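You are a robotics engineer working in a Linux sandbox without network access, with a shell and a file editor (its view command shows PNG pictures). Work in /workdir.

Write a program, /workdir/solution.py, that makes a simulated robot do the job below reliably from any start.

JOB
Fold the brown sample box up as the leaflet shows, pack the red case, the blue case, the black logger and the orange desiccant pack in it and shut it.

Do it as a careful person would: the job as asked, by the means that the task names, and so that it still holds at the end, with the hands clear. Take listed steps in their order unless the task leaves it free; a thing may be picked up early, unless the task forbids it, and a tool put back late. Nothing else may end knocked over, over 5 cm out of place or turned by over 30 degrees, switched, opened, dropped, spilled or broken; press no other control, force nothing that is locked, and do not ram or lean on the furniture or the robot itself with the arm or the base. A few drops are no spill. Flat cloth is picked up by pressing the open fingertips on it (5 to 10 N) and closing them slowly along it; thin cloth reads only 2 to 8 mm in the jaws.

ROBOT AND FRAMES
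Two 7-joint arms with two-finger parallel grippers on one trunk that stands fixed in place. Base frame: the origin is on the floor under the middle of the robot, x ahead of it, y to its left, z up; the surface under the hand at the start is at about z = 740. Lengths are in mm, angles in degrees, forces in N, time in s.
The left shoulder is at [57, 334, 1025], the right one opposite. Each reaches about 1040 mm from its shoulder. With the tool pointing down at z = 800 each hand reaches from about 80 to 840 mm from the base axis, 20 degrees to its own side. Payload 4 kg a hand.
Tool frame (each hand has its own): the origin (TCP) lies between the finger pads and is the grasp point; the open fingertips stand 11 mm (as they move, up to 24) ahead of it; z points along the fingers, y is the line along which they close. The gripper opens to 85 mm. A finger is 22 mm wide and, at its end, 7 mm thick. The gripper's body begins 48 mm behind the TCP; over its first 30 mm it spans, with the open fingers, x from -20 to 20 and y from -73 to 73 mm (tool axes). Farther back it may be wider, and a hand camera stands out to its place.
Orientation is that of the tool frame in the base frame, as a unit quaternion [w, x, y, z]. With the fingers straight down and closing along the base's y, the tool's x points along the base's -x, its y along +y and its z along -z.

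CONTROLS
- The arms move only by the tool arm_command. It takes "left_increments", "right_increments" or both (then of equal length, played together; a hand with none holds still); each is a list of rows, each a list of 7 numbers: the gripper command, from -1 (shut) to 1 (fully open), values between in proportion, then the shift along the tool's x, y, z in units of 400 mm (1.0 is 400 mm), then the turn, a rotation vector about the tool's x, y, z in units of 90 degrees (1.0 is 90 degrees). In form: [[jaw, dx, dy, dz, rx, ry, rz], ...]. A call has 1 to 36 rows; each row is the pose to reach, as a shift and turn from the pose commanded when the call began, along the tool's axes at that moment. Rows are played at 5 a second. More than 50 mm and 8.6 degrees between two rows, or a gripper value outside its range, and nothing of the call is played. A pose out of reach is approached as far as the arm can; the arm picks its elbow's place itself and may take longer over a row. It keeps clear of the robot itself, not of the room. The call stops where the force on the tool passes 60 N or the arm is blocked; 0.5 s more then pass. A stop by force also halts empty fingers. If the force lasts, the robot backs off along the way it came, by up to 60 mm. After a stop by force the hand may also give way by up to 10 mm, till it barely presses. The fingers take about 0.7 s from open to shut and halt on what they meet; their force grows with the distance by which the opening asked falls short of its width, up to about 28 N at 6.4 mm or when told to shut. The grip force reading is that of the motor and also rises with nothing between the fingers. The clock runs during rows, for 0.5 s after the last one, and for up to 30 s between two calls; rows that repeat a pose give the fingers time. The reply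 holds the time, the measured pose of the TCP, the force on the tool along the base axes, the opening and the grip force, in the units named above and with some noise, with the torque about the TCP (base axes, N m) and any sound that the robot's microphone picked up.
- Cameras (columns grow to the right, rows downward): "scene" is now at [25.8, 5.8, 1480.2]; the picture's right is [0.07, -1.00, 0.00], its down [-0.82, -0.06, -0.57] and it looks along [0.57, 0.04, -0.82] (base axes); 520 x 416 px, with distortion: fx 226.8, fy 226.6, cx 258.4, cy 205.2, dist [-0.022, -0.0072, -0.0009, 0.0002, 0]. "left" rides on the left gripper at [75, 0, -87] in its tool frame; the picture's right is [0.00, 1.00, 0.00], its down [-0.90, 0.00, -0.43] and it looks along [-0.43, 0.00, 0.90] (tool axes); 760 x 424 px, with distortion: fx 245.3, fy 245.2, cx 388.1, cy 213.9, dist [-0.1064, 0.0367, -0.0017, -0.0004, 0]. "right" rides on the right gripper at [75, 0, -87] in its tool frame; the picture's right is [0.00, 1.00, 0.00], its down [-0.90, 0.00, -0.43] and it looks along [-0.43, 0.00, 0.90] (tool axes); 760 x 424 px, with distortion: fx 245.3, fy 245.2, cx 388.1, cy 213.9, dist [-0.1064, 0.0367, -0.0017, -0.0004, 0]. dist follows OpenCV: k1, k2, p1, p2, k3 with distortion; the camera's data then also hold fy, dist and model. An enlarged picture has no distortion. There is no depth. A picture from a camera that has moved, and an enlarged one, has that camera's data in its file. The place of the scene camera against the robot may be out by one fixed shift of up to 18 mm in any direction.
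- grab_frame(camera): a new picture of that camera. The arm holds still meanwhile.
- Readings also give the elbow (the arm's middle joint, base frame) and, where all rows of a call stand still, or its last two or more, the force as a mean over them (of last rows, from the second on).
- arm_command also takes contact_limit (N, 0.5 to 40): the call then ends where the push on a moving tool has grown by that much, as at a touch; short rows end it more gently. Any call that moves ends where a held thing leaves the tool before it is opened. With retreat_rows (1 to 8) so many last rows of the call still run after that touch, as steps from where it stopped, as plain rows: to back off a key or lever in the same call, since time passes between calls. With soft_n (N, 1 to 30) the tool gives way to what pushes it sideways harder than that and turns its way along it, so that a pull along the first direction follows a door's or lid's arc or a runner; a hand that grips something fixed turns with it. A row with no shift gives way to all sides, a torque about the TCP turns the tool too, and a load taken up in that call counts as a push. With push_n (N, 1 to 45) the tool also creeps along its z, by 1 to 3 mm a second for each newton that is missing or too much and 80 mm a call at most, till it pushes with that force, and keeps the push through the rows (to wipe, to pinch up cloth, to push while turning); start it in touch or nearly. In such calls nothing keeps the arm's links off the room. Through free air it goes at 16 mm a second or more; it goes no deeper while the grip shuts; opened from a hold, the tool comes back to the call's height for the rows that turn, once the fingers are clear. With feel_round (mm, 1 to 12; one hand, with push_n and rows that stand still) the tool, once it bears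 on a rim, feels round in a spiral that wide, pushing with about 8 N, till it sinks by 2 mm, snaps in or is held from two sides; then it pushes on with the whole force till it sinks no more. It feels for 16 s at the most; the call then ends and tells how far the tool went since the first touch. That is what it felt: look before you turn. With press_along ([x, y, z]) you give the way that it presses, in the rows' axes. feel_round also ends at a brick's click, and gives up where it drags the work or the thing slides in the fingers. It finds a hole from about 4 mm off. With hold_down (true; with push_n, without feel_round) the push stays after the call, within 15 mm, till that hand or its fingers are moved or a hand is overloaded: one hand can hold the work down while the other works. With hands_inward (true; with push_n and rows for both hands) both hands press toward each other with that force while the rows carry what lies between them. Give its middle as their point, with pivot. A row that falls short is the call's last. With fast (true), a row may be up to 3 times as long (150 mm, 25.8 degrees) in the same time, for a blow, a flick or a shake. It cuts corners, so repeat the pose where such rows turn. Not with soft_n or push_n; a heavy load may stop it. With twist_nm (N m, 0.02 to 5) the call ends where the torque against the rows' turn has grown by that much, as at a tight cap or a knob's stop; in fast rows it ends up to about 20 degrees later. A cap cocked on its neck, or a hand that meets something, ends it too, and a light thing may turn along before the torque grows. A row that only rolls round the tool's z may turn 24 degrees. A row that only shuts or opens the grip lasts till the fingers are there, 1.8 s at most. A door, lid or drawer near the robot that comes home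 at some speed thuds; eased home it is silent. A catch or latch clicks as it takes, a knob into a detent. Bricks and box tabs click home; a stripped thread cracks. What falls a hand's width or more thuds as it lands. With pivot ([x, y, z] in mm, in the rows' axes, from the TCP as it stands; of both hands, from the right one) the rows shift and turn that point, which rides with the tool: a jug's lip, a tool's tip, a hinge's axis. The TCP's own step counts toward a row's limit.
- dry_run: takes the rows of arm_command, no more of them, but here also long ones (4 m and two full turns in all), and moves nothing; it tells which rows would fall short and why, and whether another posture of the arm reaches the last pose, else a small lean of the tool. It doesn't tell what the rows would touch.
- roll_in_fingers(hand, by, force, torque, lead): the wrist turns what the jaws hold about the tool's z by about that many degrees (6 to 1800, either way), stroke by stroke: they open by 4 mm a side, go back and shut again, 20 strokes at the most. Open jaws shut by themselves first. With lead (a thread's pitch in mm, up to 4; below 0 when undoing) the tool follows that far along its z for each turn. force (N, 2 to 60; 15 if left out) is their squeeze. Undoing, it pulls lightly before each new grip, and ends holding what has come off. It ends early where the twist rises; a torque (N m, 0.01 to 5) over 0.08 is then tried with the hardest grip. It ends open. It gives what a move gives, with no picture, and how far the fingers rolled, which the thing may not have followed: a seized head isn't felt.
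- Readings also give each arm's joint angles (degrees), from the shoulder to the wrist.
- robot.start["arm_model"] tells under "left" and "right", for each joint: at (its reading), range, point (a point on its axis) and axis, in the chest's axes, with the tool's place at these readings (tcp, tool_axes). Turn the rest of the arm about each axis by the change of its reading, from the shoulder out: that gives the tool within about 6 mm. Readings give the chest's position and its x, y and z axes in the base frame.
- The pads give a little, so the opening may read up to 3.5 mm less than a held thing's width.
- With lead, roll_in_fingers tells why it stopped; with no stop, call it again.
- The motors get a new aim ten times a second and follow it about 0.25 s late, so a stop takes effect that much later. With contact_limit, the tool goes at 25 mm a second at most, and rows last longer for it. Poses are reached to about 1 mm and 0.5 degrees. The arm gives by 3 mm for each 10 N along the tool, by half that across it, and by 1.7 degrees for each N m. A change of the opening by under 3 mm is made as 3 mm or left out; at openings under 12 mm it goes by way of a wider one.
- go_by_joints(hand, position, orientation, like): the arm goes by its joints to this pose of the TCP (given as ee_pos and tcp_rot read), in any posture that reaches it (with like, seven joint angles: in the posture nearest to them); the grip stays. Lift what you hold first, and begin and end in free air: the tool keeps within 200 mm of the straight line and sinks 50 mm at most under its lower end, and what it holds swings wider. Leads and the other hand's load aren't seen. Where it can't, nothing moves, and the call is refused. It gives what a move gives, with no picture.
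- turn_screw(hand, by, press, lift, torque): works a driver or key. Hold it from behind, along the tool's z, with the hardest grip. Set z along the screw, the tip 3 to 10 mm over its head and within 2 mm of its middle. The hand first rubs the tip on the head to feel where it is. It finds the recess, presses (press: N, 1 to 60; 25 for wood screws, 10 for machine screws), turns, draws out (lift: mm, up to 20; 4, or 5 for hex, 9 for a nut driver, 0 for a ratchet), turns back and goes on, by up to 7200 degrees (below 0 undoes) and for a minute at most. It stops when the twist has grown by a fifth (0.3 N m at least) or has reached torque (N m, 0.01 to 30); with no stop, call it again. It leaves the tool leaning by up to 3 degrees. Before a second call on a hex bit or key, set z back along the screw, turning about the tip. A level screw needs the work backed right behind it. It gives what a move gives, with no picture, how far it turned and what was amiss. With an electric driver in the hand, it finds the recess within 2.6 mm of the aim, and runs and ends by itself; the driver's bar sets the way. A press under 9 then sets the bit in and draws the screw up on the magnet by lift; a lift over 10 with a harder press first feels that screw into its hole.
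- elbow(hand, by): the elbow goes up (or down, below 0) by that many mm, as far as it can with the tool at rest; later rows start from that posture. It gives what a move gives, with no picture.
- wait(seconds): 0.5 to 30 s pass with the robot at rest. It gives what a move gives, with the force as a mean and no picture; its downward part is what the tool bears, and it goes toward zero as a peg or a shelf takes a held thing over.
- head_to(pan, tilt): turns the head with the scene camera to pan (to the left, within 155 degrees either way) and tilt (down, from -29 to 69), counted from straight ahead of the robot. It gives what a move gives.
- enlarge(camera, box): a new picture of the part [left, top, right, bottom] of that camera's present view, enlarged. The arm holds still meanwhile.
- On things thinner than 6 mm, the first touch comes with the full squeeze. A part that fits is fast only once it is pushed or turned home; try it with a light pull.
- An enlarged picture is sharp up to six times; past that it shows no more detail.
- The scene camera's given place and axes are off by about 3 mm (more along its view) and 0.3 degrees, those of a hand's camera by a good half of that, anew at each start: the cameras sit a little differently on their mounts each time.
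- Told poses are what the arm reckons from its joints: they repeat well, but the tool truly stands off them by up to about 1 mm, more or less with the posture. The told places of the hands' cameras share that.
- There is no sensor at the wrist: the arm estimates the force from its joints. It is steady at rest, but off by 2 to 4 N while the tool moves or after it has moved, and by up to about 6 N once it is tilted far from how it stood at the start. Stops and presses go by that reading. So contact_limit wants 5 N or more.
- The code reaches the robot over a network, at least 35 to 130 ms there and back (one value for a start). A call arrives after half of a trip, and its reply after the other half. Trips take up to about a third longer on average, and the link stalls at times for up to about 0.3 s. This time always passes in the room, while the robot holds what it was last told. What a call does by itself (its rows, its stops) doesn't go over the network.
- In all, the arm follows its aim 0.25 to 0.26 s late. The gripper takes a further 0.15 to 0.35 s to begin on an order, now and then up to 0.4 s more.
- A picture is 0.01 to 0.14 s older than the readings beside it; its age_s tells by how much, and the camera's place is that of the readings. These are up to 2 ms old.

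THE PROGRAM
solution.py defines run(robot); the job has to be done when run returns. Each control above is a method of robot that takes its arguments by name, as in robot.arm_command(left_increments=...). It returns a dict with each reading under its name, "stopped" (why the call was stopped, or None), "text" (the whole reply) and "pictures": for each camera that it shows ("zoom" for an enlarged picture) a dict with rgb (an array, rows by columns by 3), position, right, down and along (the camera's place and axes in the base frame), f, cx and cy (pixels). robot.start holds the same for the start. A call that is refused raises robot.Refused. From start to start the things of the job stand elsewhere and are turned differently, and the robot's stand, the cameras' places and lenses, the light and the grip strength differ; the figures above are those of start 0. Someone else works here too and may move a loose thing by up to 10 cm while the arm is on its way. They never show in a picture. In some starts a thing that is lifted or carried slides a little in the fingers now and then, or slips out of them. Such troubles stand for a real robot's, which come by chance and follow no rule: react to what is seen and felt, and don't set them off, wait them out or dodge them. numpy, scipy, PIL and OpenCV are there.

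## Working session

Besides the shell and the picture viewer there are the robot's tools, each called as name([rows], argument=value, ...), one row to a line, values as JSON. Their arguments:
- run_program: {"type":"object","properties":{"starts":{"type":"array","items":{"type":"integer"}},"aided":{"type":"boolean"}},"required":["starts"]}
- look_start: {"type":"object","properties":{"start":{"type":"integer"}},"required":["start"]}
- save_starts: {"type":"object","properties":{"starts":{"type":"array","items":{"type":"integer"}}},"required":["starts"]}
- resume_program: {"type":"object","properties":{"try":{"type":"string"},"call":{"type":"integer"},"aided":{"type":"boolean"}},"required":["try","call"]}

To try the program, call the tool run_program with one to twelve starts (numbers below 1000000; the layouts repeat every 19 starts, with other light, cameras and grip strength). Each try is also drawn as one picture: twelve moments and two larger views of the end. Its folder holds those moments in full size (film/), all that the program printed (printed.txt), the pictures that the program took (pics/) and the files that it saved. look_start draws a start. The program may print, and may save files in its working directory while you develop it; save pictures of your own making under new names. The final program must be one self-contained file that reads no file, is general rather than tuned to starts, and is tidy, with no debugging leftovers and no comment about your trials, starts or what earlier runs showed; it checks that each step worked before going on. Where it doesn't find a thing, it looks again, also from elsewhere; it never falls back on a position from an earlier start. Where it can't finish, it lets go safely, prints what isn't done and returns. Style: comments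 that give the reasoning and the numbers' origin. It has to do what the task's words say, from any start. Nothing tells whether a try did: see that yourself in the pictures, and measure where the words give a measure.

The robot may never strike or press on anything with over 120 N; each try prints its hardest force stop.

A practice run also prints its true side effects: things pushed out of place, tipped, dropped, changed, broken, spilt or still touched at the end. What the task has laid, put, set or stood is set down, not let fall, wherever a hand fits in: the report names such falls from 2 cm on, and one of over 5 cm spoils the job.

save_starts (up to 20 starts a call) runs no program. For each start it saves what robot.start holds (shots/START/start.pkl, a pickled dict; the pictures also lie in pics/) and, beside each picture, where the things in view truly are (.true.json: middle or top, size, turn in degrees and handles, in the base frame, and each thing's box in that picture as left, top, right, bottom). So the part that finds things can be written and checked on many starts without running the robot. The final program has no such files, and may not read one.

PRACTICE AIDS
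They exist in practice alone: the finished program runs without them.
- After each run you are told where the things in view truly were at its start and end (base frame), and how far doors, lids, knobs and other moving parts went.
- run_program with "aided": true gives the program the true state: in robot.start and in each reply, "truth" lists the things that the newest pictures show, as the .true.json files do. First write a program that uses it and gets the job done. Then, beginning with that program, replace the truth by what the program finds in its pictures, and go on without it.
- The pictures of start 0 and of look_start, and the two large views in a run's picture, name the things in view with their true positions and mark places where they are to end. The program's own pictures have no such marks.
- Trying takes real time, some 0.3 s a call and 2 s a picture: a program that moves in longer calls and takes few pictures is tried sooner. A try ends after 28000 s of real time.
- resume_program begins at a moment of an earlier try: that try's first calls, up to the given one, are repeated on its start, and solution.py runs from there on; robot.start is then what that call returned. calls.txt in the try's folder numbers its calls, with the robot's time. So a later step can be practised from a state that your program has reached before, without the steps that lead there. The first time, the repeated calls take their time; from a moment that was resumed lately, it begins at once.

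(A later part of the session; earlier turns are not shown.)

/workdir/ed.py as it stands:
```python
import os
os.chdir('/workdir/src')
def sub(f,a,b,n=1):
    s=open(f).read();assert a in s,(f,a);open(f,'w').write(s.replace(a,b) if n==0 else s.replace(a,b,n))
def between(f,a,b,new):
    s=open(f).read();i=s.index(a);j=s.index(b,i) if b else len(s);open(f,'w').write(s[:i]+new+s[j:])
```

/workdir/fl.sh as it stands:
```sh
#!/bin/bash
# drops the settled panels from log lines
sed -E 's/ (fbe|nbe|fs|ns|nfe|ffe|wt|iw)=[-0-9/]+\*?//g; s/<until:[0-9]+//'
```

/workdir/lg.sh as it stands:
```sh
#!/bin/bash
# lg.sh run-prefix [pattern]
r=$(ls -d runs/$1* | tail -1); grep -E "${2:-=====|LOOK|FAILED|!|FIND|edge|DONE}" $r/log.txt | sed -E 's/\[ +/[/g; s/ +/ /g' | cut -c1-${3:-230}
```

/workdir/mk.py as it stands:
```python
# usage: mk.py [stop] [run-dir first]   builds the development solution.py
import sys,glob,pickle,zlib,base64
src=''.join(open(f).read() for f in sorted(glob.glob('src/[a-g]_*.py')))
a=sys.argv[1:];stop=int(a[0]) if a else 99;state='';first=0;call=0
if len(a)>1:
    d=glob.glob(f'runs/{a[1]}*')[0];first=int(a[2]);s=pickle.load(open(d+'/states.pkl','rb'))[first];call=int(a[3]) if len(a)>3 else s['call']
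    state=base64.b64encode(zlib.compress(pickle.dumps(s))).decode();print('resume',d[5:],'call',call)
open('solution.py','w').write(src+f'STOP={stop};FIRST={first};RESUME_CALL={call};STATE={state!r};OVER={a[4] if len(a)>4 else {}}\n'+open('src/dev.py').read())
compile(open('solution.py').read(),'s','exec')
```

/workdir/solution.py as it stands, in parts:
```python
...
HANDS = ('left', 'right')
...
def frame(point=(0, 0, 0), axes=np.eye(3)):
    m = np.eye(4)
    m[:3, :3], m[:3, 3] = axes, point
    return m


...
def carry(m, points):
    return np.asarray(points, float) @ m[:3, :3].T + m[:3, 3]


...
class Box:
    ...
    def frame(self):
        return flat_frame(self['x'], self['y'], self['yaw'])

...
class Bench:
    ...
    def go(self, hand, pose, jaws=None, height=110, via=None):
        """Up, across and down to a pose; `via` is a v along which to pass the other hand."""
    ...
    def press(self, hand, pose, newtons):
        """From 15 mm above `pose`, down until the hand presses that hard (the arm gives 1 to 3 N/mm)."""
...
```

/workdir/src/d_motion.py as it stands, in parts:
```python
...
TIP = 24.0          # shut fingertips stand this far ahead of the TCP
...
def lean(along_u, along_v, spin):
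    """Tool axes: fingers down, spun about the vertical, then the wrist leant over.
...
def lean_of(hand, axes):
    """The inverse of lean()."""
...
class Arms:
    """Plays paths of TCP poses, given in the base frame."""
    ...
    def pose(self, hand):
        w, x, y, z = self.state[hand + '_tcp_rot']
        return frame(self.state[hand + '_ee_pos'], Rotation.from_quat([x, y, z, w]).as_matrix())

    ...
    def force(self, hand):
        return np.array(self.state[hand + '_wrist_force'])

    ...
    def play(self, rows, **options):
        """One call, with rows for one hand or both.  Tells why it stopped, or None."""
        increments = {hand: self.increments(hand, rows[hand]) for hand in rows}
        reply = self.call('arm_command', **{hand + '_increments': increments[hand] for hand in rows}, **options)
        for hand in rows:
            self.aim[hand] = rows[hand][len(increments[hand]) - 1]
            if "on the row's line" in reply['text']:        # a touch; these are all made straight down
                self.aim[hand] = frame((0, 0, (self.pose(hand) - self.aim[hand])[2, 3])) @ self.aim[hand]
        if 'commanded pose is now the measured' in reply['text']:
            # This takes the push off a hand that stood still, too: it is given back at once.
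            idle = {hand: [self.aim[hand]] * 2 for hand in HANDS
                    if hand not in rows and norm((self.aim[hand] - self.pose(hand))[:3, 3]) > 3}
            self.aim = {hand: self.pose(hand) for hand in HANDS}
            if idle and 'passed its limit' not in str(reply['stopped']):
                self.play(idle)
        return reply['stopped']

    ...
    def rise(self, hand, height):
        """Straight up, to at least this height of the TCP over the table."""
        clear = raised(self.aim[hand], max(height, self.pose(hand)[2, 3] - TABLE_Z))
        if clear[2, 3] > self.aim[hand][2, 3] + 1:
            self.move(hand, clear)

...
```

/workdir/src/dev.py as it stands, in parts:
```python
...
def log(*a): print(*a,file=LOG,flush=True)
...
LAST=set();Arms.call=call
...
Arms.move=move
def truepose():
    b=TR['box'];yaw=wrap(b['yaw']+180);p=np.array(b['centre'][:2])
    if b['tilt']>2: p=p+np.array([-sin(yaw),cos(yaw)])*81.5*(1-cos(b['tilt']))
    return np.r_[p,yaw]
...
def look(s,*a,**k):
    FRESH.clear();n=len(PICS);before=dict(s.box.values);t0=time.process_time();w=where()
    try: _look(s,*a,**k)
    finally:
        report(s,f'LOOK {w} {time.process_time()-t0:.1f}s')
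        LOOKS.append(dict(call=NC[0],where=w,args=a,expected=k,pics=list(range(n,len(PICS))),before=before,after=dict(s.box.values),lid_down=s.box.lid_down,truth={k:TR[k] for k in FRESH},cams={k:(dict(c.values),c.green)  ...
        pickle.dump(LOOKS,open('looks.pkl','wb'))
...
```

run_program(starts=[6,17,5,9], aided=true)

```text
start 6: the program ran to its end; ended at 284 s after 192 calls; force stops 0; side effects: box is still touched; picture: runs/043_start6/film.png
truly, at the start (base frame, mm): brown sample box middle [362.0, -241.0, 741.0], turned -164.0 degrees; red case middle [687.0, 35.0, 755.0], turned 85.0 degrees; brown sample box inside top [363.0, -243.0, 743.0], turned -164.0 degrees; blue case middle [616.0, 44.0, 755.0], turned 78.0 degrees; black logger middle [544.0, 54.0, 754.0], turned 84.0 degrees; orange desiccant pack middle [473.0, 63.0, 755.0], turned 80.0 degrees; leaflet middle [655.0, -294.0, 873.0], turned -89.0 degrees; brown sample box left back ear middle [503.0, -309.0, 741.0], turned to 0.0 degrees (shut 90.0, open 0.0); brown sample box left side middle [473.0, -208.0, 741.0], turned to 0.0 degrees (shut 90.0, open 0.0); brown sample box back wall middle [392.0, -342.0, 741.0], turned to -0.0 degrees (shut 90.0, open 0.0); brown sample box left lid wing middle [522.0, -412.0, 741.0], turned to 0.0 degrees (shut 90.0, open 0.0); brown sample box lid middle [420.0, -439.0, 741.0], turned to 0.0 degrees (shut 90.0, open 0.0); brown sample box left front ear middle [443.0, -105.0, 741.0], turned to -0.0 degrees (shut 90.0, open 0.0); brown sample box front wall middle [332.0, -139.0, 741.0], turned to -0.0 degrees (shut 90.0, open 0.0); goods board middle [580.0, 49.0, 743.0], turned 82.0 degrees; brown sample box right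 back ear middle [281.0, -374.0, 741.0], turned to 0.0 degrees (shut 90.0, open 0.0)
truly, at the end (base frame, mm): brown sample box middle [349.0, -243.0, 741.0], turned -176.0 degrees; red case middle [687.0, 35.0, 755.0], turned 85.0 degrees; brown sample box inside top [349.0, -244.0, 743.0], turned -176.0 degrees; blue case middle [616.0, 44.0, 755.0], turned 78.0 degrees; brown sample box back wall middle [357.0, -348.0, 741.0], turned to 0.1 degrees (shut 90.0, open 0.0); brown sample box right side middle [233.0, -252.0, 742.0], turned to 0.1 degrees (shut 90.0, open 0.0); brown sample box left side middle [464.0, -234.0, 742.0], turned to 0.2 degrees (shut 90.0, open 0.0); brown sample box front wall middle [340.0, -137.0, 742.0], turned to 0.0 degrees (shut 90.0, open 0.0); brown sample box right back ear middle [242.0, -356.0, 742.0], turned to 0.2 degrees (shut 90.0, open 0.0); brown sample box left back ear middle [472.0, -339.0, 742.0], turned to 0.2 degrees (shut 90.0, open 0.0); brown sample box wall top middle [338.0, -110.0, 742.0], turned to -0.0 degrees (shut 90.0, open 0.0); brown sample box right front ear middle [225.0, -144.0, 742.0], turned to 0.0 degrees (shut 90.0, open 0.0); brown sample box left front ear middle [455.0, -127.0, 742.0], turned to -0.0 degrees (shut 90.0, open 0.0); brown sample box inner wall middle [336.0, -83.0, 742.0], turned to -0.0 degrees (shut 90.0, open 0.0); brown sample box lid middle [365.0, -448.0, 742.0], turned to -0.1 degrees (shut 90.0, open 0.0); brown sample box right lid wing middle [260.0, -460.0, 742.0], turned to 0.2 degrees (shut 90.0, open 0.0)
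truly, parts that move: brown sample box left back ear turns from 90 (shut) to 0 (open) degrees: 0 at the start, 0 to 0.2 on the way, 0.2 at the end; brown sample box left side turns from 90 (shut) to 0 (open) degrees: 0 at the start, 0 to 0.2 on the way, 0.2 at the end; brown sample box back wall turns from 90 (shut) to 0 (open) degrees: -0 at the start, -0 to 0.1 on the way, 0.1 at the end; brown sample box left lid wing turns from 90 (shut) to 0 (open) degrees: 0 at the start, 0 to 0.3 on the way, 0.3 at the end; brown sample box lid turns from 90 (shut) to 0 (open) degrees: 0 at the start, -0.1 to 0 on the way, -0.1 at the end; brown sample box left front ear turns from 90 (shut) to 0 (open) degrees: -0 at the start, -0 to -0 on the way, -0 at the end; brown sample box front wall turns from 90 (shut) to 0 (open) degrees: -0 at the start, -0 to 0.1 on the way, 0 at the end; brown sample box right back ear turns from 90 (shut) to 0 (open) degrees: 0 at the start, 0 to 0.2 on the way, 0.2 at the end
FAILED 2 fold the near side up folding the near side did not work 192

start 17: the program ran to its end; ended at 491 s after 266 calls; force stops 1, the hardest at 60 N; side effects: none; picture: runs/043_start17/film.png
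truly, at the start (base frame, mm): brown sample box middle [381.0, -164.0, 741.0], turned -169.0 degrees; red case middle [271.0, 187.0, 755.0], turned -80.0 degrees; brown sample box inside top [381.0, -166.0, 743.0], turned -169.0 degrees; blue case middle [342.0, 195.0, 755.0], turned -87.0 degrees; black logger middle [414.0, 203.0, 754.0], turned -81.0 degrees; orange desiccant pack middle [485.0, 212.0, 755.0], turned -85.0 degrees; manifold y valve middle [532.0, 429.0, 785.0], turned 90.0 degrees; manifold y valve middle [632.0, 429.0, 785.0], turned 90.0 degrees; manifold y valve middle [532.0, 501.0, 785.0], turned 90.0 degrees; manifold y valve middle [632.0, 501.0, 785.0], turned 90.0 degrees; valve board middle [585.0, 465.0, 751.0], turned -90.0 degrees; brown sample box left side middle [494.0, -143.0, 741.0], turned to 0.0 degrees (shut 90.0, open 0.0); leaflet middle [669.0, -165.0, 873.0], turned -86.0 degrees; brown sample box left front ear middle [474.0, -37.0, 741.0], turned to -0.0 degrees (shut 90.0, open 0.0); brown sample box front wall middle [361.0, -60.0, 741.0], turned to -0.0 degrees (shut 90.0, open 0.0); brown sample box wall top middle [356.0, -34.0, 741.0], turned to -0.0 degrees (shut 90.0, open 0.0)
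truly, at the end (base frame, mm): brown sample box middle [399.0, -155.0, 742.0], turned -180.0 degrees; red case middle [271.0, 187.0, 755.0], turned -80.0 degrees; brown sample box inside top [399.0, -157.0, 743.0], turned -180.0 degrees; blue case middle [342.0, 195.0, 755.0], turned -87.0 degrees; black logger middle [414.0, 203.0, 754.0], turned -81.0 degrees; brown sample box lid middle [399.0, -361.0, 741.0], turned to 0.1 degrees (shut 90.0, open 0.0); brown sample box back wall middle [399.0, -261.0, 742.0], turned to -0.1 degrees (shut 90.0, open 0.0); brown sample box right lid wing middle [293.0, -364.0, 742.0], turned to 0.8 degrees (shut 90.0, open 0.0); brown sample box right back ear middle [334.0, -236.0, 766.0], turned to 84.0 degrees (shut 90.0, open 0.0); brown sample box lid flap middle [399.0, -457.0, 742.0], turned to 0.4 degrees (shut 90.0, open 0.0); brown sample box left lid wing middle [504.0, -364.0, 742.0], turned to 0.7 degrees (shut 90.0, open 0.0); brown sample box left back ear middle [463.0, -235.0, 766.0], turned to 86.3 degrees (shut 90.0, open 0.0); brown sample box right side middle [307.0, -155.0, 766.0], turned to 89.2 degrees (shut 90.0, open 0.0); brown sample box left side middle [490.0, -155.0, 766.0], turned to 89.2 degrees (shut 90.0, open 0.0); brown sample box wall top middle [398.0, -76.0, 790.0], turned to 88.6 degrees (shut 90.0, open 0.0); brown sample box inner wall middle [398.0, -80.0, 766.0], turned to 90.5 degrees (shut 90.0, open 0.0)
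truly, parts that move: brown sample box left side turns from 90 (shut) to 0 (open) degrees: 0 at the start, 0 to 145.8 on the way, 89.2 at the end; brown sample box left front ear turns from 90 (shut) to 0 (open) degrees: -0 at the start, -26.9 to 147 on the way, 89.6 at the end; brown sample box front wall turns from 90 (shut) to 0 (open) degrees: -0 at the start, -0.2 to 90.6 on the way, 89.4 at the end; brown sample box wall top turns from 90 (shut) to 0 (open) degrees: -0 at the start, -3.2 to 90.3 on the way, 88.6 at the end; brown sample box left back ear turns from 90 (shut) to 0 (open) degrees: 0 at the start, -26.9 to 146.7 on the way, 86.3 at the end; brown sample box back wall turns from 90 (shut) to 0 (open) degrees: -0 at the start, -1.2 to 1.3 on the way, -0.1 at the end; brown sample box lid flap turns from 90 (shut) to 0 (open) degrees: 0 at the start, 0 to 0.4 on the way, 0.4 at the end; brown sample box right lid wing turns from 90 (shut) to 0 (open) degrees: 0 at the start, 0 to 0.8 on the way, 0.8 at the end
raising the back wall: the left hand was stopped: stopped in row 2 (left hand): the force on the tool passed its limit at 60 N (the readings are from after the stop); the commanded pose is now the measured one
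FAILED 11 raise the back wall the left hand was stopped: stopped in row 5 (left hand): the arm was blocked (hand on the other arm); the commanded pose is now the measured one 266

start 5: the program ran to its end; ended at 154 s after 132 calls; force stops 0; side effects: none; picture: runs/043_start5/film.png
truly, at the start (base frame, mm): brown sample box middle [533.0, -80.0, 741.0], turned 157.0 degrees; red case middle [508.0, 195.0, 755.0], turned -79.0 degrees; brown sample box inside top [532.0, -81.0, 743.0], turned 157.0 degrees; blue case middle [579.0, 205.0, 755.0], turned -86.0 degrees; black logger middle [650.0, 215.0, 754.0], turned -80.0 degrees; orange desiccant pack middle [721.0, 226.0, 755.0], turned -84.0 degrees; brown sample box back wall middle [491.0, -177.0, 741.0], turned to -0.0 degrees (shut 90.0, open 0.0); brown sample box left back ear middle [598.0, -222.0, 741.0], turned to 0.0 degrees (shut 90.0, open 0.0); brown sample box left side middle [639.0, -125.0, 741.0], turned to 0.0 degrees (shut 90.0, open 0.0); brown sample box lid middle [452.0, -270.0, 741.0], turned to -0.0 degrees (shut 90.0, open 0.0); brown sample box right back ear middle [385.0, -131.0, 741.0], turned to 0.0 degrees (shut 90.0, open 0.0); brown sample box right side middle [426.0, -34.0, 741.0], turned to 0.0 degrees (shut 90.0, open 0.0); brown sample box left lid wing middle [547.0, -314.0, 741.0], turned to 0.0 degrees (shut 90.0, open 0.0); manifold y valve middle [682.0, 479.0, 785.0], turned 90.0 degrees; brown sample box front wall middle [574.0, 17.0, 741.0], turned to -0.0 degrees (shut 90.0, open 0.0); brown sample box right lid wing middle [353.0, -231.0, 741.0], turned to 0.0 degrees (shut 90.0, open 0.0)
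truly, at the end (base frame, mm): brown sample box middle [523.0, -87.0, 742.0], turned 163.0 degrees; red case middle [508.0, 195.0, 755.0], turned -79.0 degrees; brown sample box inside top [523.0, -89.0, 743.0], turned 163.0 degrees; blue case middle [579.0, 205.0, 755.0], turned -86.0 degrees; black logger middle [650.0, 215.0, 754.0], turned -80.0 degrees; orange desiccant pack middle [721.0, 226.0, 755.0], turned -84.0 degrees; brown sample box lid middle [463.0, -284.0, 741.0], turned to 0.0 degrees (shut 90.0, open 0.0); brown sample box lid flap middle [435.0, -376.0, 742.0], turned to 0.2 degrees (shut 90.0, open 0.0); brown sample box left lid wing middle [563.0, -318.0, 742.0], turned to 0.1 degrees (shut 90.0, open 0.0); brown sample box right front ear middle [444.0, 49.0, 742.0], turned to 0.0 degrees (shut 90.0, open 0.0); brown sample box right lid wing middle [362.0, -257.0, 742.0], turned to 0.1 degrees (shut 90.0, open 0.0); brown sample box back wall middle [493.0, -188.0, 742.0], turned to -0.0 degrees (shut 90.0, open 0.0); brown sample box inner wall middle [570.0, 66.0, 742.0], turned to -0.0 degrees (shut 90.0, open 0.0); goods board middle [614.0, 210.0, 743.0], turned -82.0 degrees; brown sample box wall top middle [562.0, 41.0, 742.0], turned to -0.0 degrees (shut 90.0, open 0.0); brown sample box left back ear middle [603.0, -221.0, 742.0], turned to 0.0 degrees (shut 90.0, open 0.0)
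truly, parts that move: brown sample box back wall turns from 90 (shut) to 0 (open) degrees: -0 at the start, -0 to -0 on the way, -0 at the end; brown sample box left back ear turns from 90 (shut) to 0 (open) degrees: 0 at the start, 0 to 0 on the way, 0 at the end; brown sample box left side turns from 90 (shut) to 0 (open) degrees: 0 at the start, 0 to 0 on the way, 0 at the end; brown sample box lid turns from 90 (shut) to 0 (open) degrees: -0 at the start, -0 to -0 on the way, 0 at the end; brown sample box right back ear turns from 90 (shut) to 0 (open) degrees: 0 at the start, 0 to 0 on the way, 0 at the end; brown sample box right side turns from 90 (shut) to 0 (open) degrees: 0 at the start, 0 to 0.1 on the way, 0.1 at the end; brown sample box left lid wing turns from 90 (shut) to 0 (open) degrees: 0 at the start, 0 to 0.1 on the way, 0.1 at the end; brown sample box front wall turns from 90 (shut) to 0 (open) degrees: -0 at the start, -0 to -0 on the way, 0 at the end
FAILED 1 slide the blank into reach the box cannot be slid into reach 132

start 9: the program ran to its end; ended at 512 s after 299 calls; force stops 1, the hardest at 60 N; side effects: none; picture: runs/043_start9/film.png
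truly, at the start (base frame, mm): brown sample box middle [458.0, -215.0, 741.0], turned 169.0 degrees; red case middle [601.0, 157.0, 755.0], turned -106.0 degrees; brown sample box inside top [458.0, -217.0, 743.0], turned 169.0 degrees; blue case middle [669.0, 133.0, 755.0], turned -113.0 degrees; black logger middle [737.0, 109.0, 754.0], turned -107.0 degrees; orange desiccant pack middle [805.0, 85.0, 755.0], turned -111.0 degrees; manifold y valve middle [632.0, 379.0, 785.0], turned 90.0 degrees; manifold y valve middle [632.0, 451.0, 785.0], turned 90.0 degrees; brown sample box back wall middle [439.0, -319.0, 741.0], turned to -0.0 degrees (shut 90.0, open 0.0); manifold y valve middle [732.0, 379.0, 785.0], turned 90.0 degrees; brown sample box left back ear middle [552.0, -340.0, 741.0], turned to 0.0 degrees (shut 90.0, open 0.0); goods board middle [703.0, 121.0, 743.0], turned -109.0 degrees; brown sample box left side middle [572.0, -237.0, 741.0], turned to 0.0 degrees (shut 90.0, open 0.0); brown sample box right back ear middle [325.0, -297.0, 741.0], turned to 0.0 degrees (shut 90.0, open 0.0); brown sample box lid middle [420.0, -418.0, 741.0], turned to 0.0 degrees (shut 90.0, open 0.0); brown sample box right side middle [345.0, -194.0, 741.0], turned to 0.0 degrees (shut 90.0, open 0.0)
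truly, at the end (base frame, mm): brown sample box middle [425.0, -142.0, 742.0], turned 179.0 degrees; red case middle [601.0, 157.0, 755.0], turned -106.0 degrees; brown sample box inside top [425.0, -143.0, 743.0], turned 179.0 degrees; blue case middle [669.0, 133.0, 755.0], turned -113.0 degrees; black logger middle [737.0, 109.0, 754.0], turned -107.0 degrees; brown sample box lid middle [421.0, -348.0, 741.0], turned to 0.1 degrees (shut 90.0, open 0.0); brown sample box back wall middle [423.0, -247.0, 742.0], turned to -0.1 degrees (shut 90.0, open 0.0); brown sample box right lid wing middle [316.0, -349.0, 742.0], turned to 0.9 degrees (shut 90.0, open 0.0); brown sample box lid flap middle [419.0, -444.0, 742.0], turned to 0.5 degrees (shut 90.0, open 0.0); brown sample box right back ear middle [359.0, -221.0, 766.0], turned to 83.6 degrees (shut 90.0, open 0.0); brown sample box left lid wing middle [526.0, -353.0, 742.0], turned to 0.7 degrees (shut 90.0, open 0.0); brown sample box left back ear middle [489.0, -223.0, 766.0], turned to 85.6 degrees (shut 90.0, open 0.0); brown sample box right side middle [334.0, -140.0, 766.0], turned to 89.5 degrees (shut 90.0, open 0.0); brown sample box left side middle [517.0, -143.0, 766.0], turned to 89.5 degrees (shut 90.0, open 0.0); brown sample box wall top middle [427.0, -63.0, 789.0], turned to 91.0 degrees (shut 90.0, open 0.0); brown sample box inner wall middle [427.0, -67.0, 766.0], turned to 88.1 degrees (shut 90.0, open 0.0)
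truly, parts that move: brown sample box back wall turns from 90 (shut) to 0 (open) degrees: -0 at the start, -1.4 to 1.9 on the way, -0.1 at the end; brown sample box left back ear turns from 90 (shut) to 0 (open) degrees: 0 at the start, -27.9 to 145.9 on the way, 85.6 at the end; brown sample box left side turns from 90 (shut) to 0 (open) degrees: 0 at the start, 0 to 146.7 on the way, 89.5 at the end; brown sample box right back ear turns from 90 (shut) to 0 (open) degrees: 0 at the start, -57.9 to 142.4 on the way, 83.6 at the end; brown sample box lid turns from 90 (shut) to 0 (open) degrees: 0 at the start, -0.2 to 0.1 on the way, 0.1 at the end; brown sample box right side turns from 90 (shut) to 0 (open) degrees: 0 at the start, 0 to 154.5 on the way, 89.5 at the end; brown sample box front wall turns from 90 (shut) to 0 (open) degrees: -0 at the start, -0.2 to 90.6 on the way, 89.4 at the end; brown sample box left lid wing turns from 90 (shut) to 0 (open) degrees: 0 at the start, 0 to 0.7 on the way, 0.7 at the end
raising the back wall: the left hand was stopped: stopped in row 2 (left hand): the force on the tool passed its limit at 60 N (the readings are from after the stop); the commanded pose is now the measured one
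FAILED 11 raise the back wall the left hand was stopped: stopped in row 5 (left hand): the arm was blocked (hand on the other arm); the commanded pose is now the measured one 299
```

```bash
cd /workdir; ./lg.sh 043_start6 'edge|LOOK sl' 150| head -12; ./lg.sh 043_start6 'crack|brace' 150| head -24; echo; ./lg.sh 043_start5 . 150 | sed -n '6,34p'
```

```text
edge 200.0 places (np.float64(360.0), np.float64(-242.0)) (np.float64(376.0), np.float64(-162.0)) {'scene': array([-0.6, -2.2, 8.9, -0.1, -0.3, -0. ])
27 LOOK slide:831<run:1488 0.2s at [363.2 -241. 16.3] ERR[1.2 -0. 0.3] n288 r0.31
45 LOOK slide:849<run:1488 0.2s at [359.8 -242.8 14.1] ERR[0.8 0.2 0.1] n396 r0.32
51 LOOK slide:831<run:1488 0.2s at [360.1 -242.6 14.2] ERR[1.1 0.4 0.2] n281 r0.30
67 LOOK slide:849<run:1488 0.2s at [353.7 -242.3 9.6] ERR[0.7 -0.3 -0.4] n391 r0.37
73 LOOK slide:831<run:1488 0.2s at [354. -242.1 9.6] ERR[1. -0.1 -0.4] n276 r0.29
88 LOOK slide:849<run:1488 0.2s at [351.4 -242.3 6.6] ERR[0.4 -0.3 -0.4] n392 r0.35
95 LOOK slide:831<run:1488 0.2s at [351.6 -242.1 6.6] ERR[0.6 -0.1 -0.4] n282 r0.28
111 LOOK slide:849<run:1488 0.2s at [351.1 -242.6 4.3] ERR[1.1 -0.6 0.3] n395 r0.37
120 brace:787<fold:997 R[0.8 -10. 6.4] e[2.4 -0.9 10.7] F[2.5 -1.4 27.8] w0 | 
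121 brace:787<fold:997 R[0.8 -10. 6.4] e[4. -1.1 10.7] F[6.5 -2. 26.7] w0 | 
122 go:736<crack:902 L[-135.5 -5.3 59.6] e[1.8 -1.1 43.5] F[-0.5 0.9 -0.8] w22 hF[6. -2. 26.] | 
123 crack:904<fold:999 L[-135.9 -4.9 59.6] e[0.5 -0.6 100.4] F[0. 0.4 0. ] w22 hF[6. -2. 27.] | 
124 crack:908<fold:999 L[-125.5 -5. 114.3] e[0.8 -0.7 99.9] F[-1.7 -0.9 -1.5] w22 hF[6. -2. 27.] | 
125 crack:908<fold:999 L[-121.1 -4.7 114.6] e[0.8 -0.4 99.7] F[-1.8 -0.7 -0.7] w22 hF[6. -2. 27.] | 
126 crack:908<fold:999 L[-116.8 -5.2 115.2] e[0.6 -0.9 99.8] F[-0.9 1. 0.3] w22 hF[6. -2. 27.] | 
127 crack:908<fold:999 L[-112. -5.3 115.4] e[0.8 -0.9 100. ] F[-0.8 0.2 -1.9] w22 hF[6. -2. 27.] | 
128 crack:908<fold:999 L[-108. -4.8 115.9] e[0. -0.4 100.5] F[-1.1 0.3 -0.7] w22 hF[6. -2. 27.] | 
129 crack:908<fold:999 L[-102.9 -4.8 115.6] e[0.5 -0.5 100.2] F[-2.4 -0.3 -0.7] w22 hF[6. -2. 27.] | 
130 crack:923<fold:999 L[-143.2 -4.8 228.1] e[0.2 -0.5 100.5] F[2.4 0. -1.1] w22 hF[6. -2. 26.] | 
134 go:730<crack:902 L[-143.6 -5.2 327.3] e[-0.3 -0.5 99.2] F[-0.7 0.6 -1.3] w22 hF[6. -2. 27.] | 
135 go:736<crack:902 L[-136.7 -6.1 116.1] e[0.6 -1.8 100. ] F[-0.6 0.3 0.2] w22 hF[6. -2. 27.] | 
136 crack:904<fold:999 L[-136.9 -5.2 65.8] e[-0.5 -0.9 163.2] F[-1.2 0.4 -0.1] w22 hF[6. -2. 27.] | 
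137 crack:908<fold:999 L[-125.8 -5.4 127. ] e[0.6 -1.1 163. ] F[0.2 0.3 -2.1] w22 hF[6. -2. 27.] | 
138 crack:908<fold:999 L[-120.7 -4.7 126.5] e[0.6 -0.4 162. ] F[-2.1 0.7 -0.6] w22 hF[6. -2. 27.] | 
139 crack:908<fold:999 L[-117.5 -5.5 127.3] e[-0.5 -1.1 162.3] F[-1.2 -0. -1.1] w22 hF[6. -2. 27.] | 
140 crack:908<fold:999 L[-112.3 -5.2 128. ] e[-0. -0.9 163. ] F[-1.9 -0.4 -1.3] w22 hF[6. -2. 27.] | 
141 crack:908<fold:999 L[-108. -5.5 127.8] e[-0.1 -1.1 162.8] F[-1.5 0.8 -0.9] w22 hF[6. -2. 27.] | 
142 crack:908<fold:999 L[-103.5 -5.1 127.8] e[-0.1 -0.8 162.8] F[-1.6 0.7 -0.2] w22 hF[6. -2. 26.] | 
143 crack:923<fold:999 L[-143.4 -5.3 303.2] e[-0. -1. 163.4] F[0.2 0.2 0.1] w22 hF[6. -2. 27.] | 
164 brace:787<fold:997 R[0.2 -10.3 6.2] e[3. -0.3 10.4] F[3.6 0.6 26.4] w0 | 
165 go:736<crack:902 L[-138.9 -4.4 77.2] e[-1.5 0.1 61.1] F[-1.8 -0.1 -0.1] w22 hF[3. 1. 26.] | 
166 crack:904<fold:999 L[-139.2 -3.6 69.5] e[-2.7 0.8 128. ] F[-0.9 -0.1 0.3] w22 hF[3. 1. 26.] | 

15 go:736<calibrate:703 L[-66.2 77.2 225.9] e[-0. 0.2 -0.3] F[0.2 1.2 2.5] w0 | 
17 go:736<calibrate:703 R[65.3 -206.5 225.5] e[-0.9 0.6 -0.7] F[0.3 -2.1 1.1] w0 | 
18 settle:577<go:737 R[66.8 -207.3 226.9] e[0.6 -0.2 0.7] F[-0.8 -1.3 0.2] w0 | 
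20 DONE at [533.1 -79.3 -22.9] ERR[0.1 0.7 0.1] n512 r0.31
edge 340.0 places (np.float64(468.0), np.float64(-78.0)) (np.float64(512.0), np.float64(-74.0)) {'scene': array([-5.4, 14.3, 0.6, 0.1, -0.2, -0.2]), '
===== 1 slide the blank into reach call 20 t 51.1
21 go:736<slide:830 R[0.1 -191.2 69.4] e[0.1 -1.2 -0.6] F[-1.7 -0.3 0.9] w0 | 
22 settle:577<go:737 R[-0. -190.1 70.8] e[-0.1 -0.1 0.8] F[-1.4 0. -0.3] w0 | 
23 go:736<slide:830 L[-0.4 10.5 69.6] e[-0.4 0.5 -0.4] F[-0.7 -0.1 0.8] w0 | 
26 LOOK slide:831<run:1488 0.2s at [532.9 -79.4 -23. ] ERR[-0.1 0.6 -0. ] n259 r0.28
27 press:746<slide:834 L[-0.1 11. 14.6] e[-0.1 1. -0.4] F[0. 0. 0.8] w0 | 
28 press:750<slide:834 L[0.7 10.1 7.3] e[0.7 0.2 5.9] F[-4.1 1.5 10.1] w0 | 
29 press:746<slide:834 R[-0.1 -189.8 15.8] e[-0. 0.3 0.8] F[-1.9 -1.8 1.3] w0 | 
30 press:750<slide:834 R[0.2 -189.5 6. ] e[0.2 0.6 4.7] F[-2.9 -2.2 10.6] w0 | 
33 slide:846<run:1488 L[-5.5 11.3 87.1] e[0.1 0.7 -0.6] F[0.1 0.3 1.1] w0 | 
34 slide:846<run:1488 R[2.5 -192.2 88.3] e[0.1 -0.1 0.5] F[-1.4 -0.5 -0.4] w0 | 
35 go:730<park:741 L[-5.9 10.4 107.1] e[-0.2 -0.1 -0.6] F[-1.9 1.7 1.5] w0 | 
36 go:736<park:741 L[0. 230.1 189.5] e[0. 0.1 -0.5] F[-1.4 1.8 0. ] w0 | 
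37 go:730<park:741 R[2.8 -192.3 108.9] e[0.5 -0.2 1.1] F[-2.3 0.2 0.7] w0 | 
38 go:736<park:741 R[0.6 -229.9 191.1] e[0.6 0.3 1.2] F[-1.2 0.4 -1.1] w0 | 
39 settle:577<go:737 R[0.2 -229.9 189.3] e[0.2 0.3 -0.6] F[-1. -0.1 -0.5] w0 | 
44 LOOK slide:849<run:1488 0.4s at [522. -84.1 -18.4] ERR[0. -0.1 0.6] n383 r0.42
45 go:736<slide:830 R[-0.4 -190.2 69.4] e[-0.4 -0.1 -0.5] F[-0.6 1.6 2.8] w0 | 
46 go:736<slide:830 L[0.4 10.1 69.8] e[0.4 0.1 -0.3] F[-0.3 -0.2 1.3] w0 | 
49 LOOK slide:831<run:1488 0.2s at [521.9 -83.7 -18.5] ERR[-0.1 0.3 0.5] n254 r0.31
50 press:746<slide:834 L[-0.1 10.5 14.4] e[-0.1 0.5 -0.7] F[-0.3 -0.1 1.4] w0 | 
51 press:750<slide:834 L[0.7 9.7 7.2] e[0.6 -0.3 5.8] F[-3.8 0.7 10.7] w0 | 
52 press:746<slide:834 R[0.4 -190.3 14.5] e[0.4 -0.2 -0.4] F[-1.6 -1.1 0.7] w0 | 
53 press:750<slide:834 R[-0.3 -190.4 6.1] e[-0.4 -0.2 4.8] F[-2.7 -2.4 15.3] w0 | 
```

```bash
cd /workdir && ./lg.sh 043_start17 . 200 | ./fl.sh | tail -16; ./lg.sh 043_start17 '=====|\*|!' 170 | cut -c1-200 | head -30
```

```text
252 slide:846<run:1488 L[-0.6 13.7 87.5] e[-0.2 -0.3 -0.3] F[0.4 -1.7 -1.7] w0 | fw=89
253 slide:846<run:1488 R[-0.9 -187.3 87.7] e[0.5 -0.9 -0.1] F[-0.9 1.1 0.4] w0 | fw=89
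254 go:730<park:741 L[-1.1 13. 108. ] e[-0.7 -1. 0.2] F[-0.1 0. -2.7] w0 | fw=89
255 go:736<park:741 L[0.1 229. 189.7] e[0. -1.1 -0.3] F[2.1 -2.7 -1.8] w0 |
256 go:730<park:741 R[-1.1 -186.9 107.7] e[0.3 -0.5 -0.1] F[0.9 1.5 -0.7] w0 |
257 go:736<park:741 R[0.5 -230.6 190. ] e[0.5 -0.6 -0.1] F[-0.1 0.4 1. ] w0 | fw=89
260 LOOK slide:849<run:1488 0.3s at [399.3 -155.1 0.2] ERR[0.3 -0.1 0.2] n427 r0.47 fw=89/89
260 DONE at [399.3 -155.1 0.2] ERR[0.3 -0.1 0.2] n427 r0.47 fw=89/89
===== 11 raise the back wall call 260 t 481.9
261 go:736<hold:771 L[2.8 -229.8 88.2] e[2.5 -3.9 17.8] F[-0.8 6.9 16. ] w0 |
263 LOOK hold:772<raise_back:1098 0.2s at [399.1 -155.1 0.1] ERR[0.1 -0.1 0.1] n240 r0.39 fw=89
 ! 264 ['stopped in row 2 (left hand): the force on the tool passed its limit at 60 N (the readings are from after the stop); the commanded pose is now the measured one']
264 press:746<hold:774 L[-3.9 -223. 6.8] e[0. 0. 0.] F[-0.4 -1.5 2.5] w0 |
 ! 265 ['stopped in row 5 (left hand): the arm was blocked (hand on the other arm); the commanded pose is now the measured one']
266 let_go:793<recover:980 L[-11.5 -199.7 79.1] e[0.6 2.4 -2.8] F[-2.7 9.7 0.6] w0 |
FAILED the left hand was stopped: stopped in row 5 (left hand): the arm was blocked (hand on the other arm); the commanded pose is now the measured one
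===== 0 find the blank call 0 t 0.0
===== 1 slide the blank into reach call 20 t 52.1
===== 2 fold the near side up call 60 t 95.1
===== 3 fold the far side up call 90 t 152.4
===== 4 fold the ears in call 123 t 215.2
===== 5 fold the ears in call 131 t 238.5
===== 6 fold the ears in call 139 t 262.1
===== 7 fold the ears in call 156 t 296.3
===== 8 raise the front wall call 164 t 320.7
===== 9 roll the inner wall in and lock it call 191 t 382.8
204 LOOK lock_front:1085<until:972 0.6s at [379.2 -223.3 1. ] ERR[1.2 -0.3 -0. ] n189 r0.37 fw=92/90 wt=51/50 iw=120/122 ns=86/88 nfe=83/90* nbe=83/84 fs=89/88 ffe=84/90 
 ! 206 ['stopped in row 4 (left hand): the held thing left the tool; the commanded pose is now the measured one']
 ! 208 ['heard: click, click']
===== 10 slide the tray into reach call 220 t 437.2
===== 11 raise the back wall call 260 t 481.9
 ! 264 ['stopped in row 2 (left hand): the force on the tool passed its limit at 60 N (the readings are from after the stop); the commanded pose is now the measured one']
 ! 265 ['stopped in row 5 (left hand): the arm was blocked (hand on the other arm); the commanded pose is now the measured one']
```

```bash
cd /workdir && grep -E '!' runs/043_start6/log.txt | head -5; sed -n '1,3p' runs/043_start6/calls.txt | cut -c1-200; grep -E '^ *12[1-3]\b' runs/043_start6/calls.txt | cut -c1-300; ./lg.sh 043_start5 'LOOK' 120;  ./lg.sh 043_start17 'LOOK sl|edge' 100; ./lg.sh 043_start9 'LOOK sl|edge' 100; grep -n "def slide" -A22 lib.py steps.py | cut -c1-220
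```

```text
   ! 122 ["left hand out of reach, approached as far as the arm can: row 13 (row 13: the arm would meet the robot's body; short by 7.0 mm and 0.0 degrees)"]
   ! 123 ["left hand out of reach, approached as far as the arm can: row 1 (row 1: the arm would meet the robot's body; short by 3.0 mm and 0.0 degrees)"]
   ! 136 ["left hand out of reach, approached as far as the arm can: row 14 (row 14: the arm would meet the robot's body; short by 4.0 mm and 0.0 degrees)"]
   ! 165 ["left hand out of reach, approached as far as the arm can: row 22 (row 22: the arm would meet the robot's body; short by 24.0 mm and 0.0 degrees)"]
   ! 166 ["left hand out of reach, approached as far as the arm can: row 3 (row 3: the arm would meet the robot's body; short by 4.0 mm and 0.0 degrees)"]
1 1.2 s arm_command
2 2.3 s arm_command
3 14.6 s go_by_joints
121 150.9 s arm_command
122 154.9 s arm_command
123 155.7 s arm_command
26 LOOK slide:831<run:1488 0.2s at [532.9 -79.4 -23. ] ERR[-0.1 0.6 -0. ] n259 r0.28
44 LOOK slide:849<run:1488 0.4s at [522. -84.1 -18.4] ERR[0. -0.1 0.6] n383 r0.42
49 LOOK slide:831<run:1488 0.2s at [521.9 -83.7 -18.5] ERR[-0.1 0.3 0.5] n254 r0.31
66 LOOK slide:849<run:1488 0.4s at [521.6 -85.4 -17.2] ERR[0.6 0.6 -0.2] n391 r0.41
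71 LOOK slide:831<run:1488 0.2s at [521.4 -85.2 -17.3] ERR[0.4 0.8 -0.3] n260 r0.31
88 LOOK slide:849<run:1488 0.4s at [522.3 -86. -16.7] ERR[0.3 0. 0.3] n399 r0.46
93 LOOK slide:831<run:1488 0.2s at [522.1 -85.7 -16.8] ERR[0.1 0.3 0.2] n264 r0.31
110 LOOK slide:849<run:1488 0.5s at [522.9 -86.2 -16.7] ERR[-0.1 -0.2 0.3] n399 r0.37
115 LOOK slide:831<run:1488 0.2s at [522.8 -86.1 -16.8] ERR[-0.2 -0.1 0.2] n263 r0.37
132 LOOK slide:849<run:1488 0.4s at [523.7 -86.6 -16.7] ERR[0.7 0.4 0.3] n404 r0.39
edge 200.0 places (np.float64(380.0), np.float64(-226.0)) (np.float64(400.0), np.float64(-154.0)) {'
25 LOOK slide:831<run:1488 0.2s at [381.4 -164.5 11. ] ERR[0.4 -0.5 -0. ] n292 r0.25
40 LOOK slide:849<run:1488 0.2s at [374. -217.9 4.2] ERR[1. 0.1 0.2] n425 r0.43
45 LOOK slide:831<run:1488 0.2s at [374.2 -218.1 4.2] ERR[1.2 -0.1 0.2] n291 r0.31
60 LOOK slide:849<run:1488 0.2s at [374.7 -226. 1.8] ERR[0.7 -0. -0.2] n422 r0.41
225 LOOK slide:831<run:1488 0.3s at [380.8 -224.4 1.3] ERR[0.8 -0.4 0.3] n282 r0.39 fw=89/89 wt=92/8
240 LOOK slide:849<run:1488 0.3s at [396.3 -164.9 0.4] ERR[1.3 0.1 0.4] n419 r0.43 fw=89/89 wt=92/89
245 LOOK slide:831<run:1488 0.3s at [396.1 -164.6 0.4] ERR[1.1 0.4 0.4] n297 r0.39 fw=88/89 wt=92/89
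260 LOOK slide:849<run:1488 0.3s at [399.3 -155.1 0.2] ERR[0.3 -0.1 0.2] n427 r0.47 fw=89/89 wt=92/8
edge 296.0 places (np.float64(424.0), np.float64(-190.0)) (np.float64(420.0), np.float64(-142.0)) {'
26 LOOK slide:831<run:1488 0.2s at [458.5 -216.3 -11. ] ERR[0.5 -1.3 -0. ] n247 r0.38
42 LOOK slide:849<run:1488 0.2s at [441.7 -195.3 -6.3] ERR[-0.3 -1.3 -0.3] n332 r0.39
48 LOOK slide:831<run:1488 0.2s at [442. -195.1 -6.3] ERR[0. -1.1 -0.3] n224 r0.34
64 LOOK slide:849<run:1488 0.2s at [438.2 -190.9 -4.4] ERR[0.2 -0.9 -0.4] n325 r0.42
69 LOOK slide:831<run:1488 0.2s at [438.4 -190.7 -4.5] ERR[0.4 -0.7 -0.5] n219 r0.35
85 LOOK slide:849<run:1488 0.2s at [438.6 -191.5 -4.5] ERR[-0.4 -1.5 -0.5] n327 r0.38
254 LOOK slide:831<run:1488 0.3s at [444. -192.3 -4.5] ERR[-0. -0.3 -0.5] n304 r0.35 fw=89/89 wt=92/
272 LOOK slide:849<run:1488 0.4s at [428.7 -151.5 -2.7] ERR[-0.3 -1.5 -0.7] n411 r0.52 fw=89/89 wt=9
278 LOOK slide:831<run:1488 0.3s at [428.9 -151. -2.7] ERR[-0.1 -1. -0.7] n281 r0.35 fw=89/89 wt=92/
293 LOOK slide:849<run:1488 0.3s at [425.2 -142.5 -1.4] ERR[0.2 -1.5 -0.4] n404 r0.45 fw=89/89 wt=92
```

View /workdir/runs/043_start6/film.png

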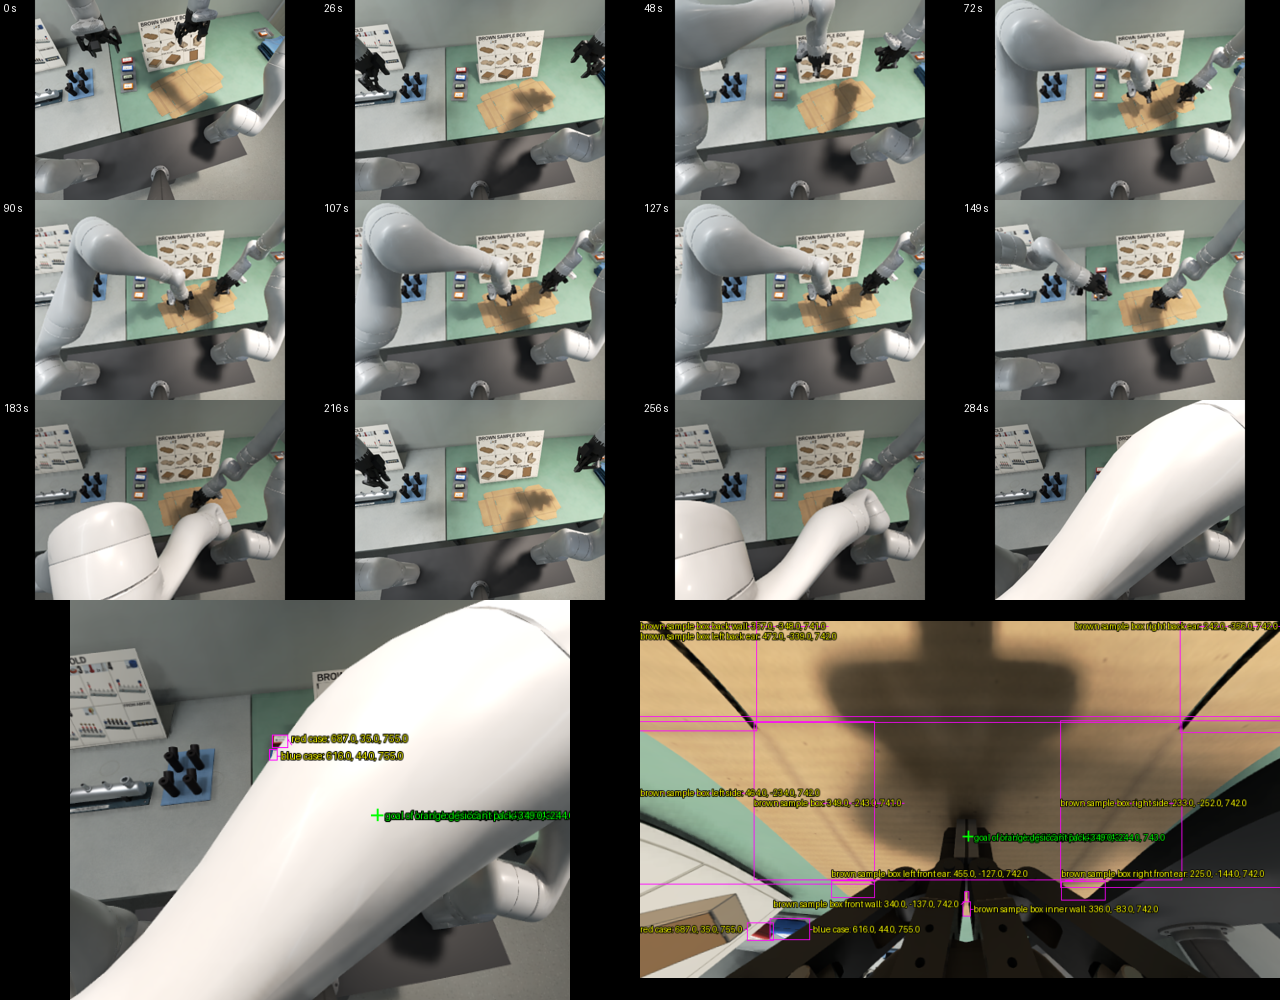

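```bash
cd /workdir && python3 - <<'E'
from ed import *
sub('dev.py',"def truepose():","""_play=Arms.play
def play(s,rows,**k):
    r=_play(s,rows,**k)
    if len(rows)>1: log(NC[0],'PLAY',*[f"{h[0].upper()}{s.pose(h)[:3,3]} e{(s.pose(h)-s.aim[h])[:3,3]} F{s.force(h)}" for h in rows],truepose() if 'box' in LAST else '')
    return r
Arms.play=play
def truepose():""")
sub('d_motion.py','''            if "on the row's line"''','''            if f'{hand} hand out of reach' in reply['text']:
                self.aim[hand] = self.pose(hand)
                reply['stopped'] = reply['stopped'] or 'out of reach'
            elif "on the row's line"''')
E
cd /workdir; python3 mk.py 1 >/dev/null; python3 mk.py 2 043_start5 1; cat >> solution.py <<'E'
def steps(j):
    yield 'a',None
    def test():
        a=j.arms
        for axes,N in (({'left': lean(0, 22, 270), 'right': lean(10, -20, -270)},11),({'left': lean(0, 22, 270), 'right': lean(10, -20, -270)},22),({'left': lean(0, 22, 180), 'right': lean(0, -22, -180)},11),({'left': lean(0, 0, 270), 'right': lean(0, -10, -270)},11)):
            P={'left':(0,10,0),'right':(0,-190,0)};log('TEST',N,[lean_of(h,axes[h]) for h in HANDS])
            for h in reversed(HANDS): j.go(h,frame(carry(j.box.frame(),P[h])+(0,0,70),axes[h])@frame((0,0,-TIP)),0)
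            j.look()
            for h in HANDS: j.press(h,frame(carry(j.box.frame(),P[h]),axes[h])@frame((0,0,-TIP)),N)
            for d in ((-12,0,0),(-12,0,0),(0,-12,0),(0,12,0),(12,0,0),(12,0,0)):
                a.play({h:[frame(np.array(d)*k)@a.aim[h] for k in (.5,1)] for h in HANDS})
            for h in HANDS: a.rise(h,110)
    yield 'b',test
E
```

```text
resume 043_start5 call 20
```

resume_program(try="043_start5", call=20, aided=true)

```text
start 5: the program ran to its end; ended at 131 s after 77 calls; force stops 0; side effects: none; picture: runs/044_start5/film.png
truly, at the start (base frame, mm): brown sample box middle [533.0, -80.0, 741.0], turned 157.0 degrees; red case middle [508.0, 195.0, 755.0], turned -79.0 degrees; brown sample box inside top [532.0, -81.0, 743.0], turned 157.0 degrees; blue case middle [579.0, 205.0, 755.0], turned -86.0 degrees; black logger middle [650.0, 215.0, 754.0], turned -80.0 degrees; orange desiccant pack middle [721.0, 226.0, 755.0], turned -84.0 degrees; brown sample box back wall middle [491.0, -177.0, 741.0], turned to -0.0 degrees (shut 90.0, open 0.0); brown sample box left back ear middle [598.0, -222.0, 741.0], turned to 0.0 degrees (shut 90.0, open 0.0); brown sample box left side middle [639.0, -125.0, 741.0], turned to 0.0 degrees (shut 90.0, open 0.0); brown sample box lid middle [452.0, -270.0, 741.0], turned to -0.0 degrees (shut 90.0, open 0.0); brown sample box right back ear middle [385.0, -131.0, 741.0], turned to 0.0 degrees (shut 90.0, open 0.0); brown sample box right side middle [426.0, -34.0, 741.0], turned to 0.0 degrees (shut 90.0, open 0.0); brown sample box left lid wing middle [547.0, -314.0, 741.0], turned to 0.0 degrees (shut 90.0, open 0.0); manifold y valve middle [682.0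, 479.0, 785.0], turned 90.0 degrees; brown sample box front wall middle [574.0, 17.0, 741.0], turned to -0.0 degrees (shut 90.0, open 0.0); brown sample box right lid wing middle [353.0, -231.0, 741.0], turned to 0.0 degrees (shut 90.0, open 0.0)
truly, at the end (base frame, mm): brown sample box middle [535.0, -88.0, 742.0], turned 154.0 degrees; red case middle [508.0, 195.0, 755.0], turned -79.0 degrees; brown sample box inside top [534.0, -90.0, 743.0], turned 154.0 degrees; blue case middle [579.0, 205.0, 755.0], turned -86.0 degrees; black logger middle [650.0, 215.0, 754.0], turned -80.0 degrees; orange desiccant pack middle [721.0, 226.0, 755.0], turned -84.0 degrees; brown sample box lid middle [445.0, -274.0, 741.0], turned to 0.0 degrees (shut 90.0, open 0.0); brown sample box back wall middle [489.0, -184.0, 742.0], turned to -0.0 degrees (shut 90.0, open 0.0); brown sample box front wall middle [581.0, 7.0, 742.0], turned to 0.0 degrees (shut 90.0, open 0.0); brown sample box left lid wing middle [539.0, -323.0, 742.0], turned to 0.5 degrees (shut 90.0, open 0.0); brown sample box right lid wing middle [349.0, -231.0, 742.0], turned to 0.5 degrees (shut 90.0, open 0.0); brown sample box lid flap middle [403.0, -361.0, 742.0], turned to 0.1 degrees (shut 90.0, open 0.0); brown sample box right side middle [431.0, -38.0, 742.0], turned to 0.2 degrees (shut 90.0, open 0.0); brown sample box left side middle [639.0, -139.0, 742.0], turned to 0.2 degrees (shut 90.0, open 0.0); brown sample box wall top middle [593.0, 31.0, 742.0], turned to 0.0 degrees (shut 90.0, open 0.0); brown sample box left back ear middle [593.0, -233.0, 742.0], turned to 0.2 degrees (shut 90.0, open 0.0)
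truly, parts that move: brown sample box back wall turns from 90 (shut) to 0 (open) degrees: -0 at the start, -0.1 to -0 on the way, -0 at the end; brown sample box left back ear turns from 90 (shut) to 0 (open) degrees: 0 at the start, 0 to 0.2 on the way, 0.2 at the end; brown sample box left side turns from 90 (shut) to 0 (open) degrees: 0 at the start, 0 to 0.2 on the way, 0.2 at the end; brown sample box lid turns from 90 (shut) to 0 (open) degrees: -0 at the start, -0 to 0.1 on the way, 0 at the end; brown sample box right back ear turns from 90 (shut) to 0 (open) degrees: 0 at the start, 0 to 0.2 on the way, 0.2 at the end; brown sample box right side turns from 90 (shut) to 0 (open) degrees: 0 at the start, 0 to 0.2 on the way, 0.2 at the end; brown sample box left lid wing turns from 90 (shut) to 0 (open) degrees: 0 at the start, 0 to 0.5 on the way, 0.5 at the end; brown sample box front wall turns from 90 (shut) to 0 (open) degrees: -0 at the start, -0 to -0 on the way, 0 at the end
finished 97
```

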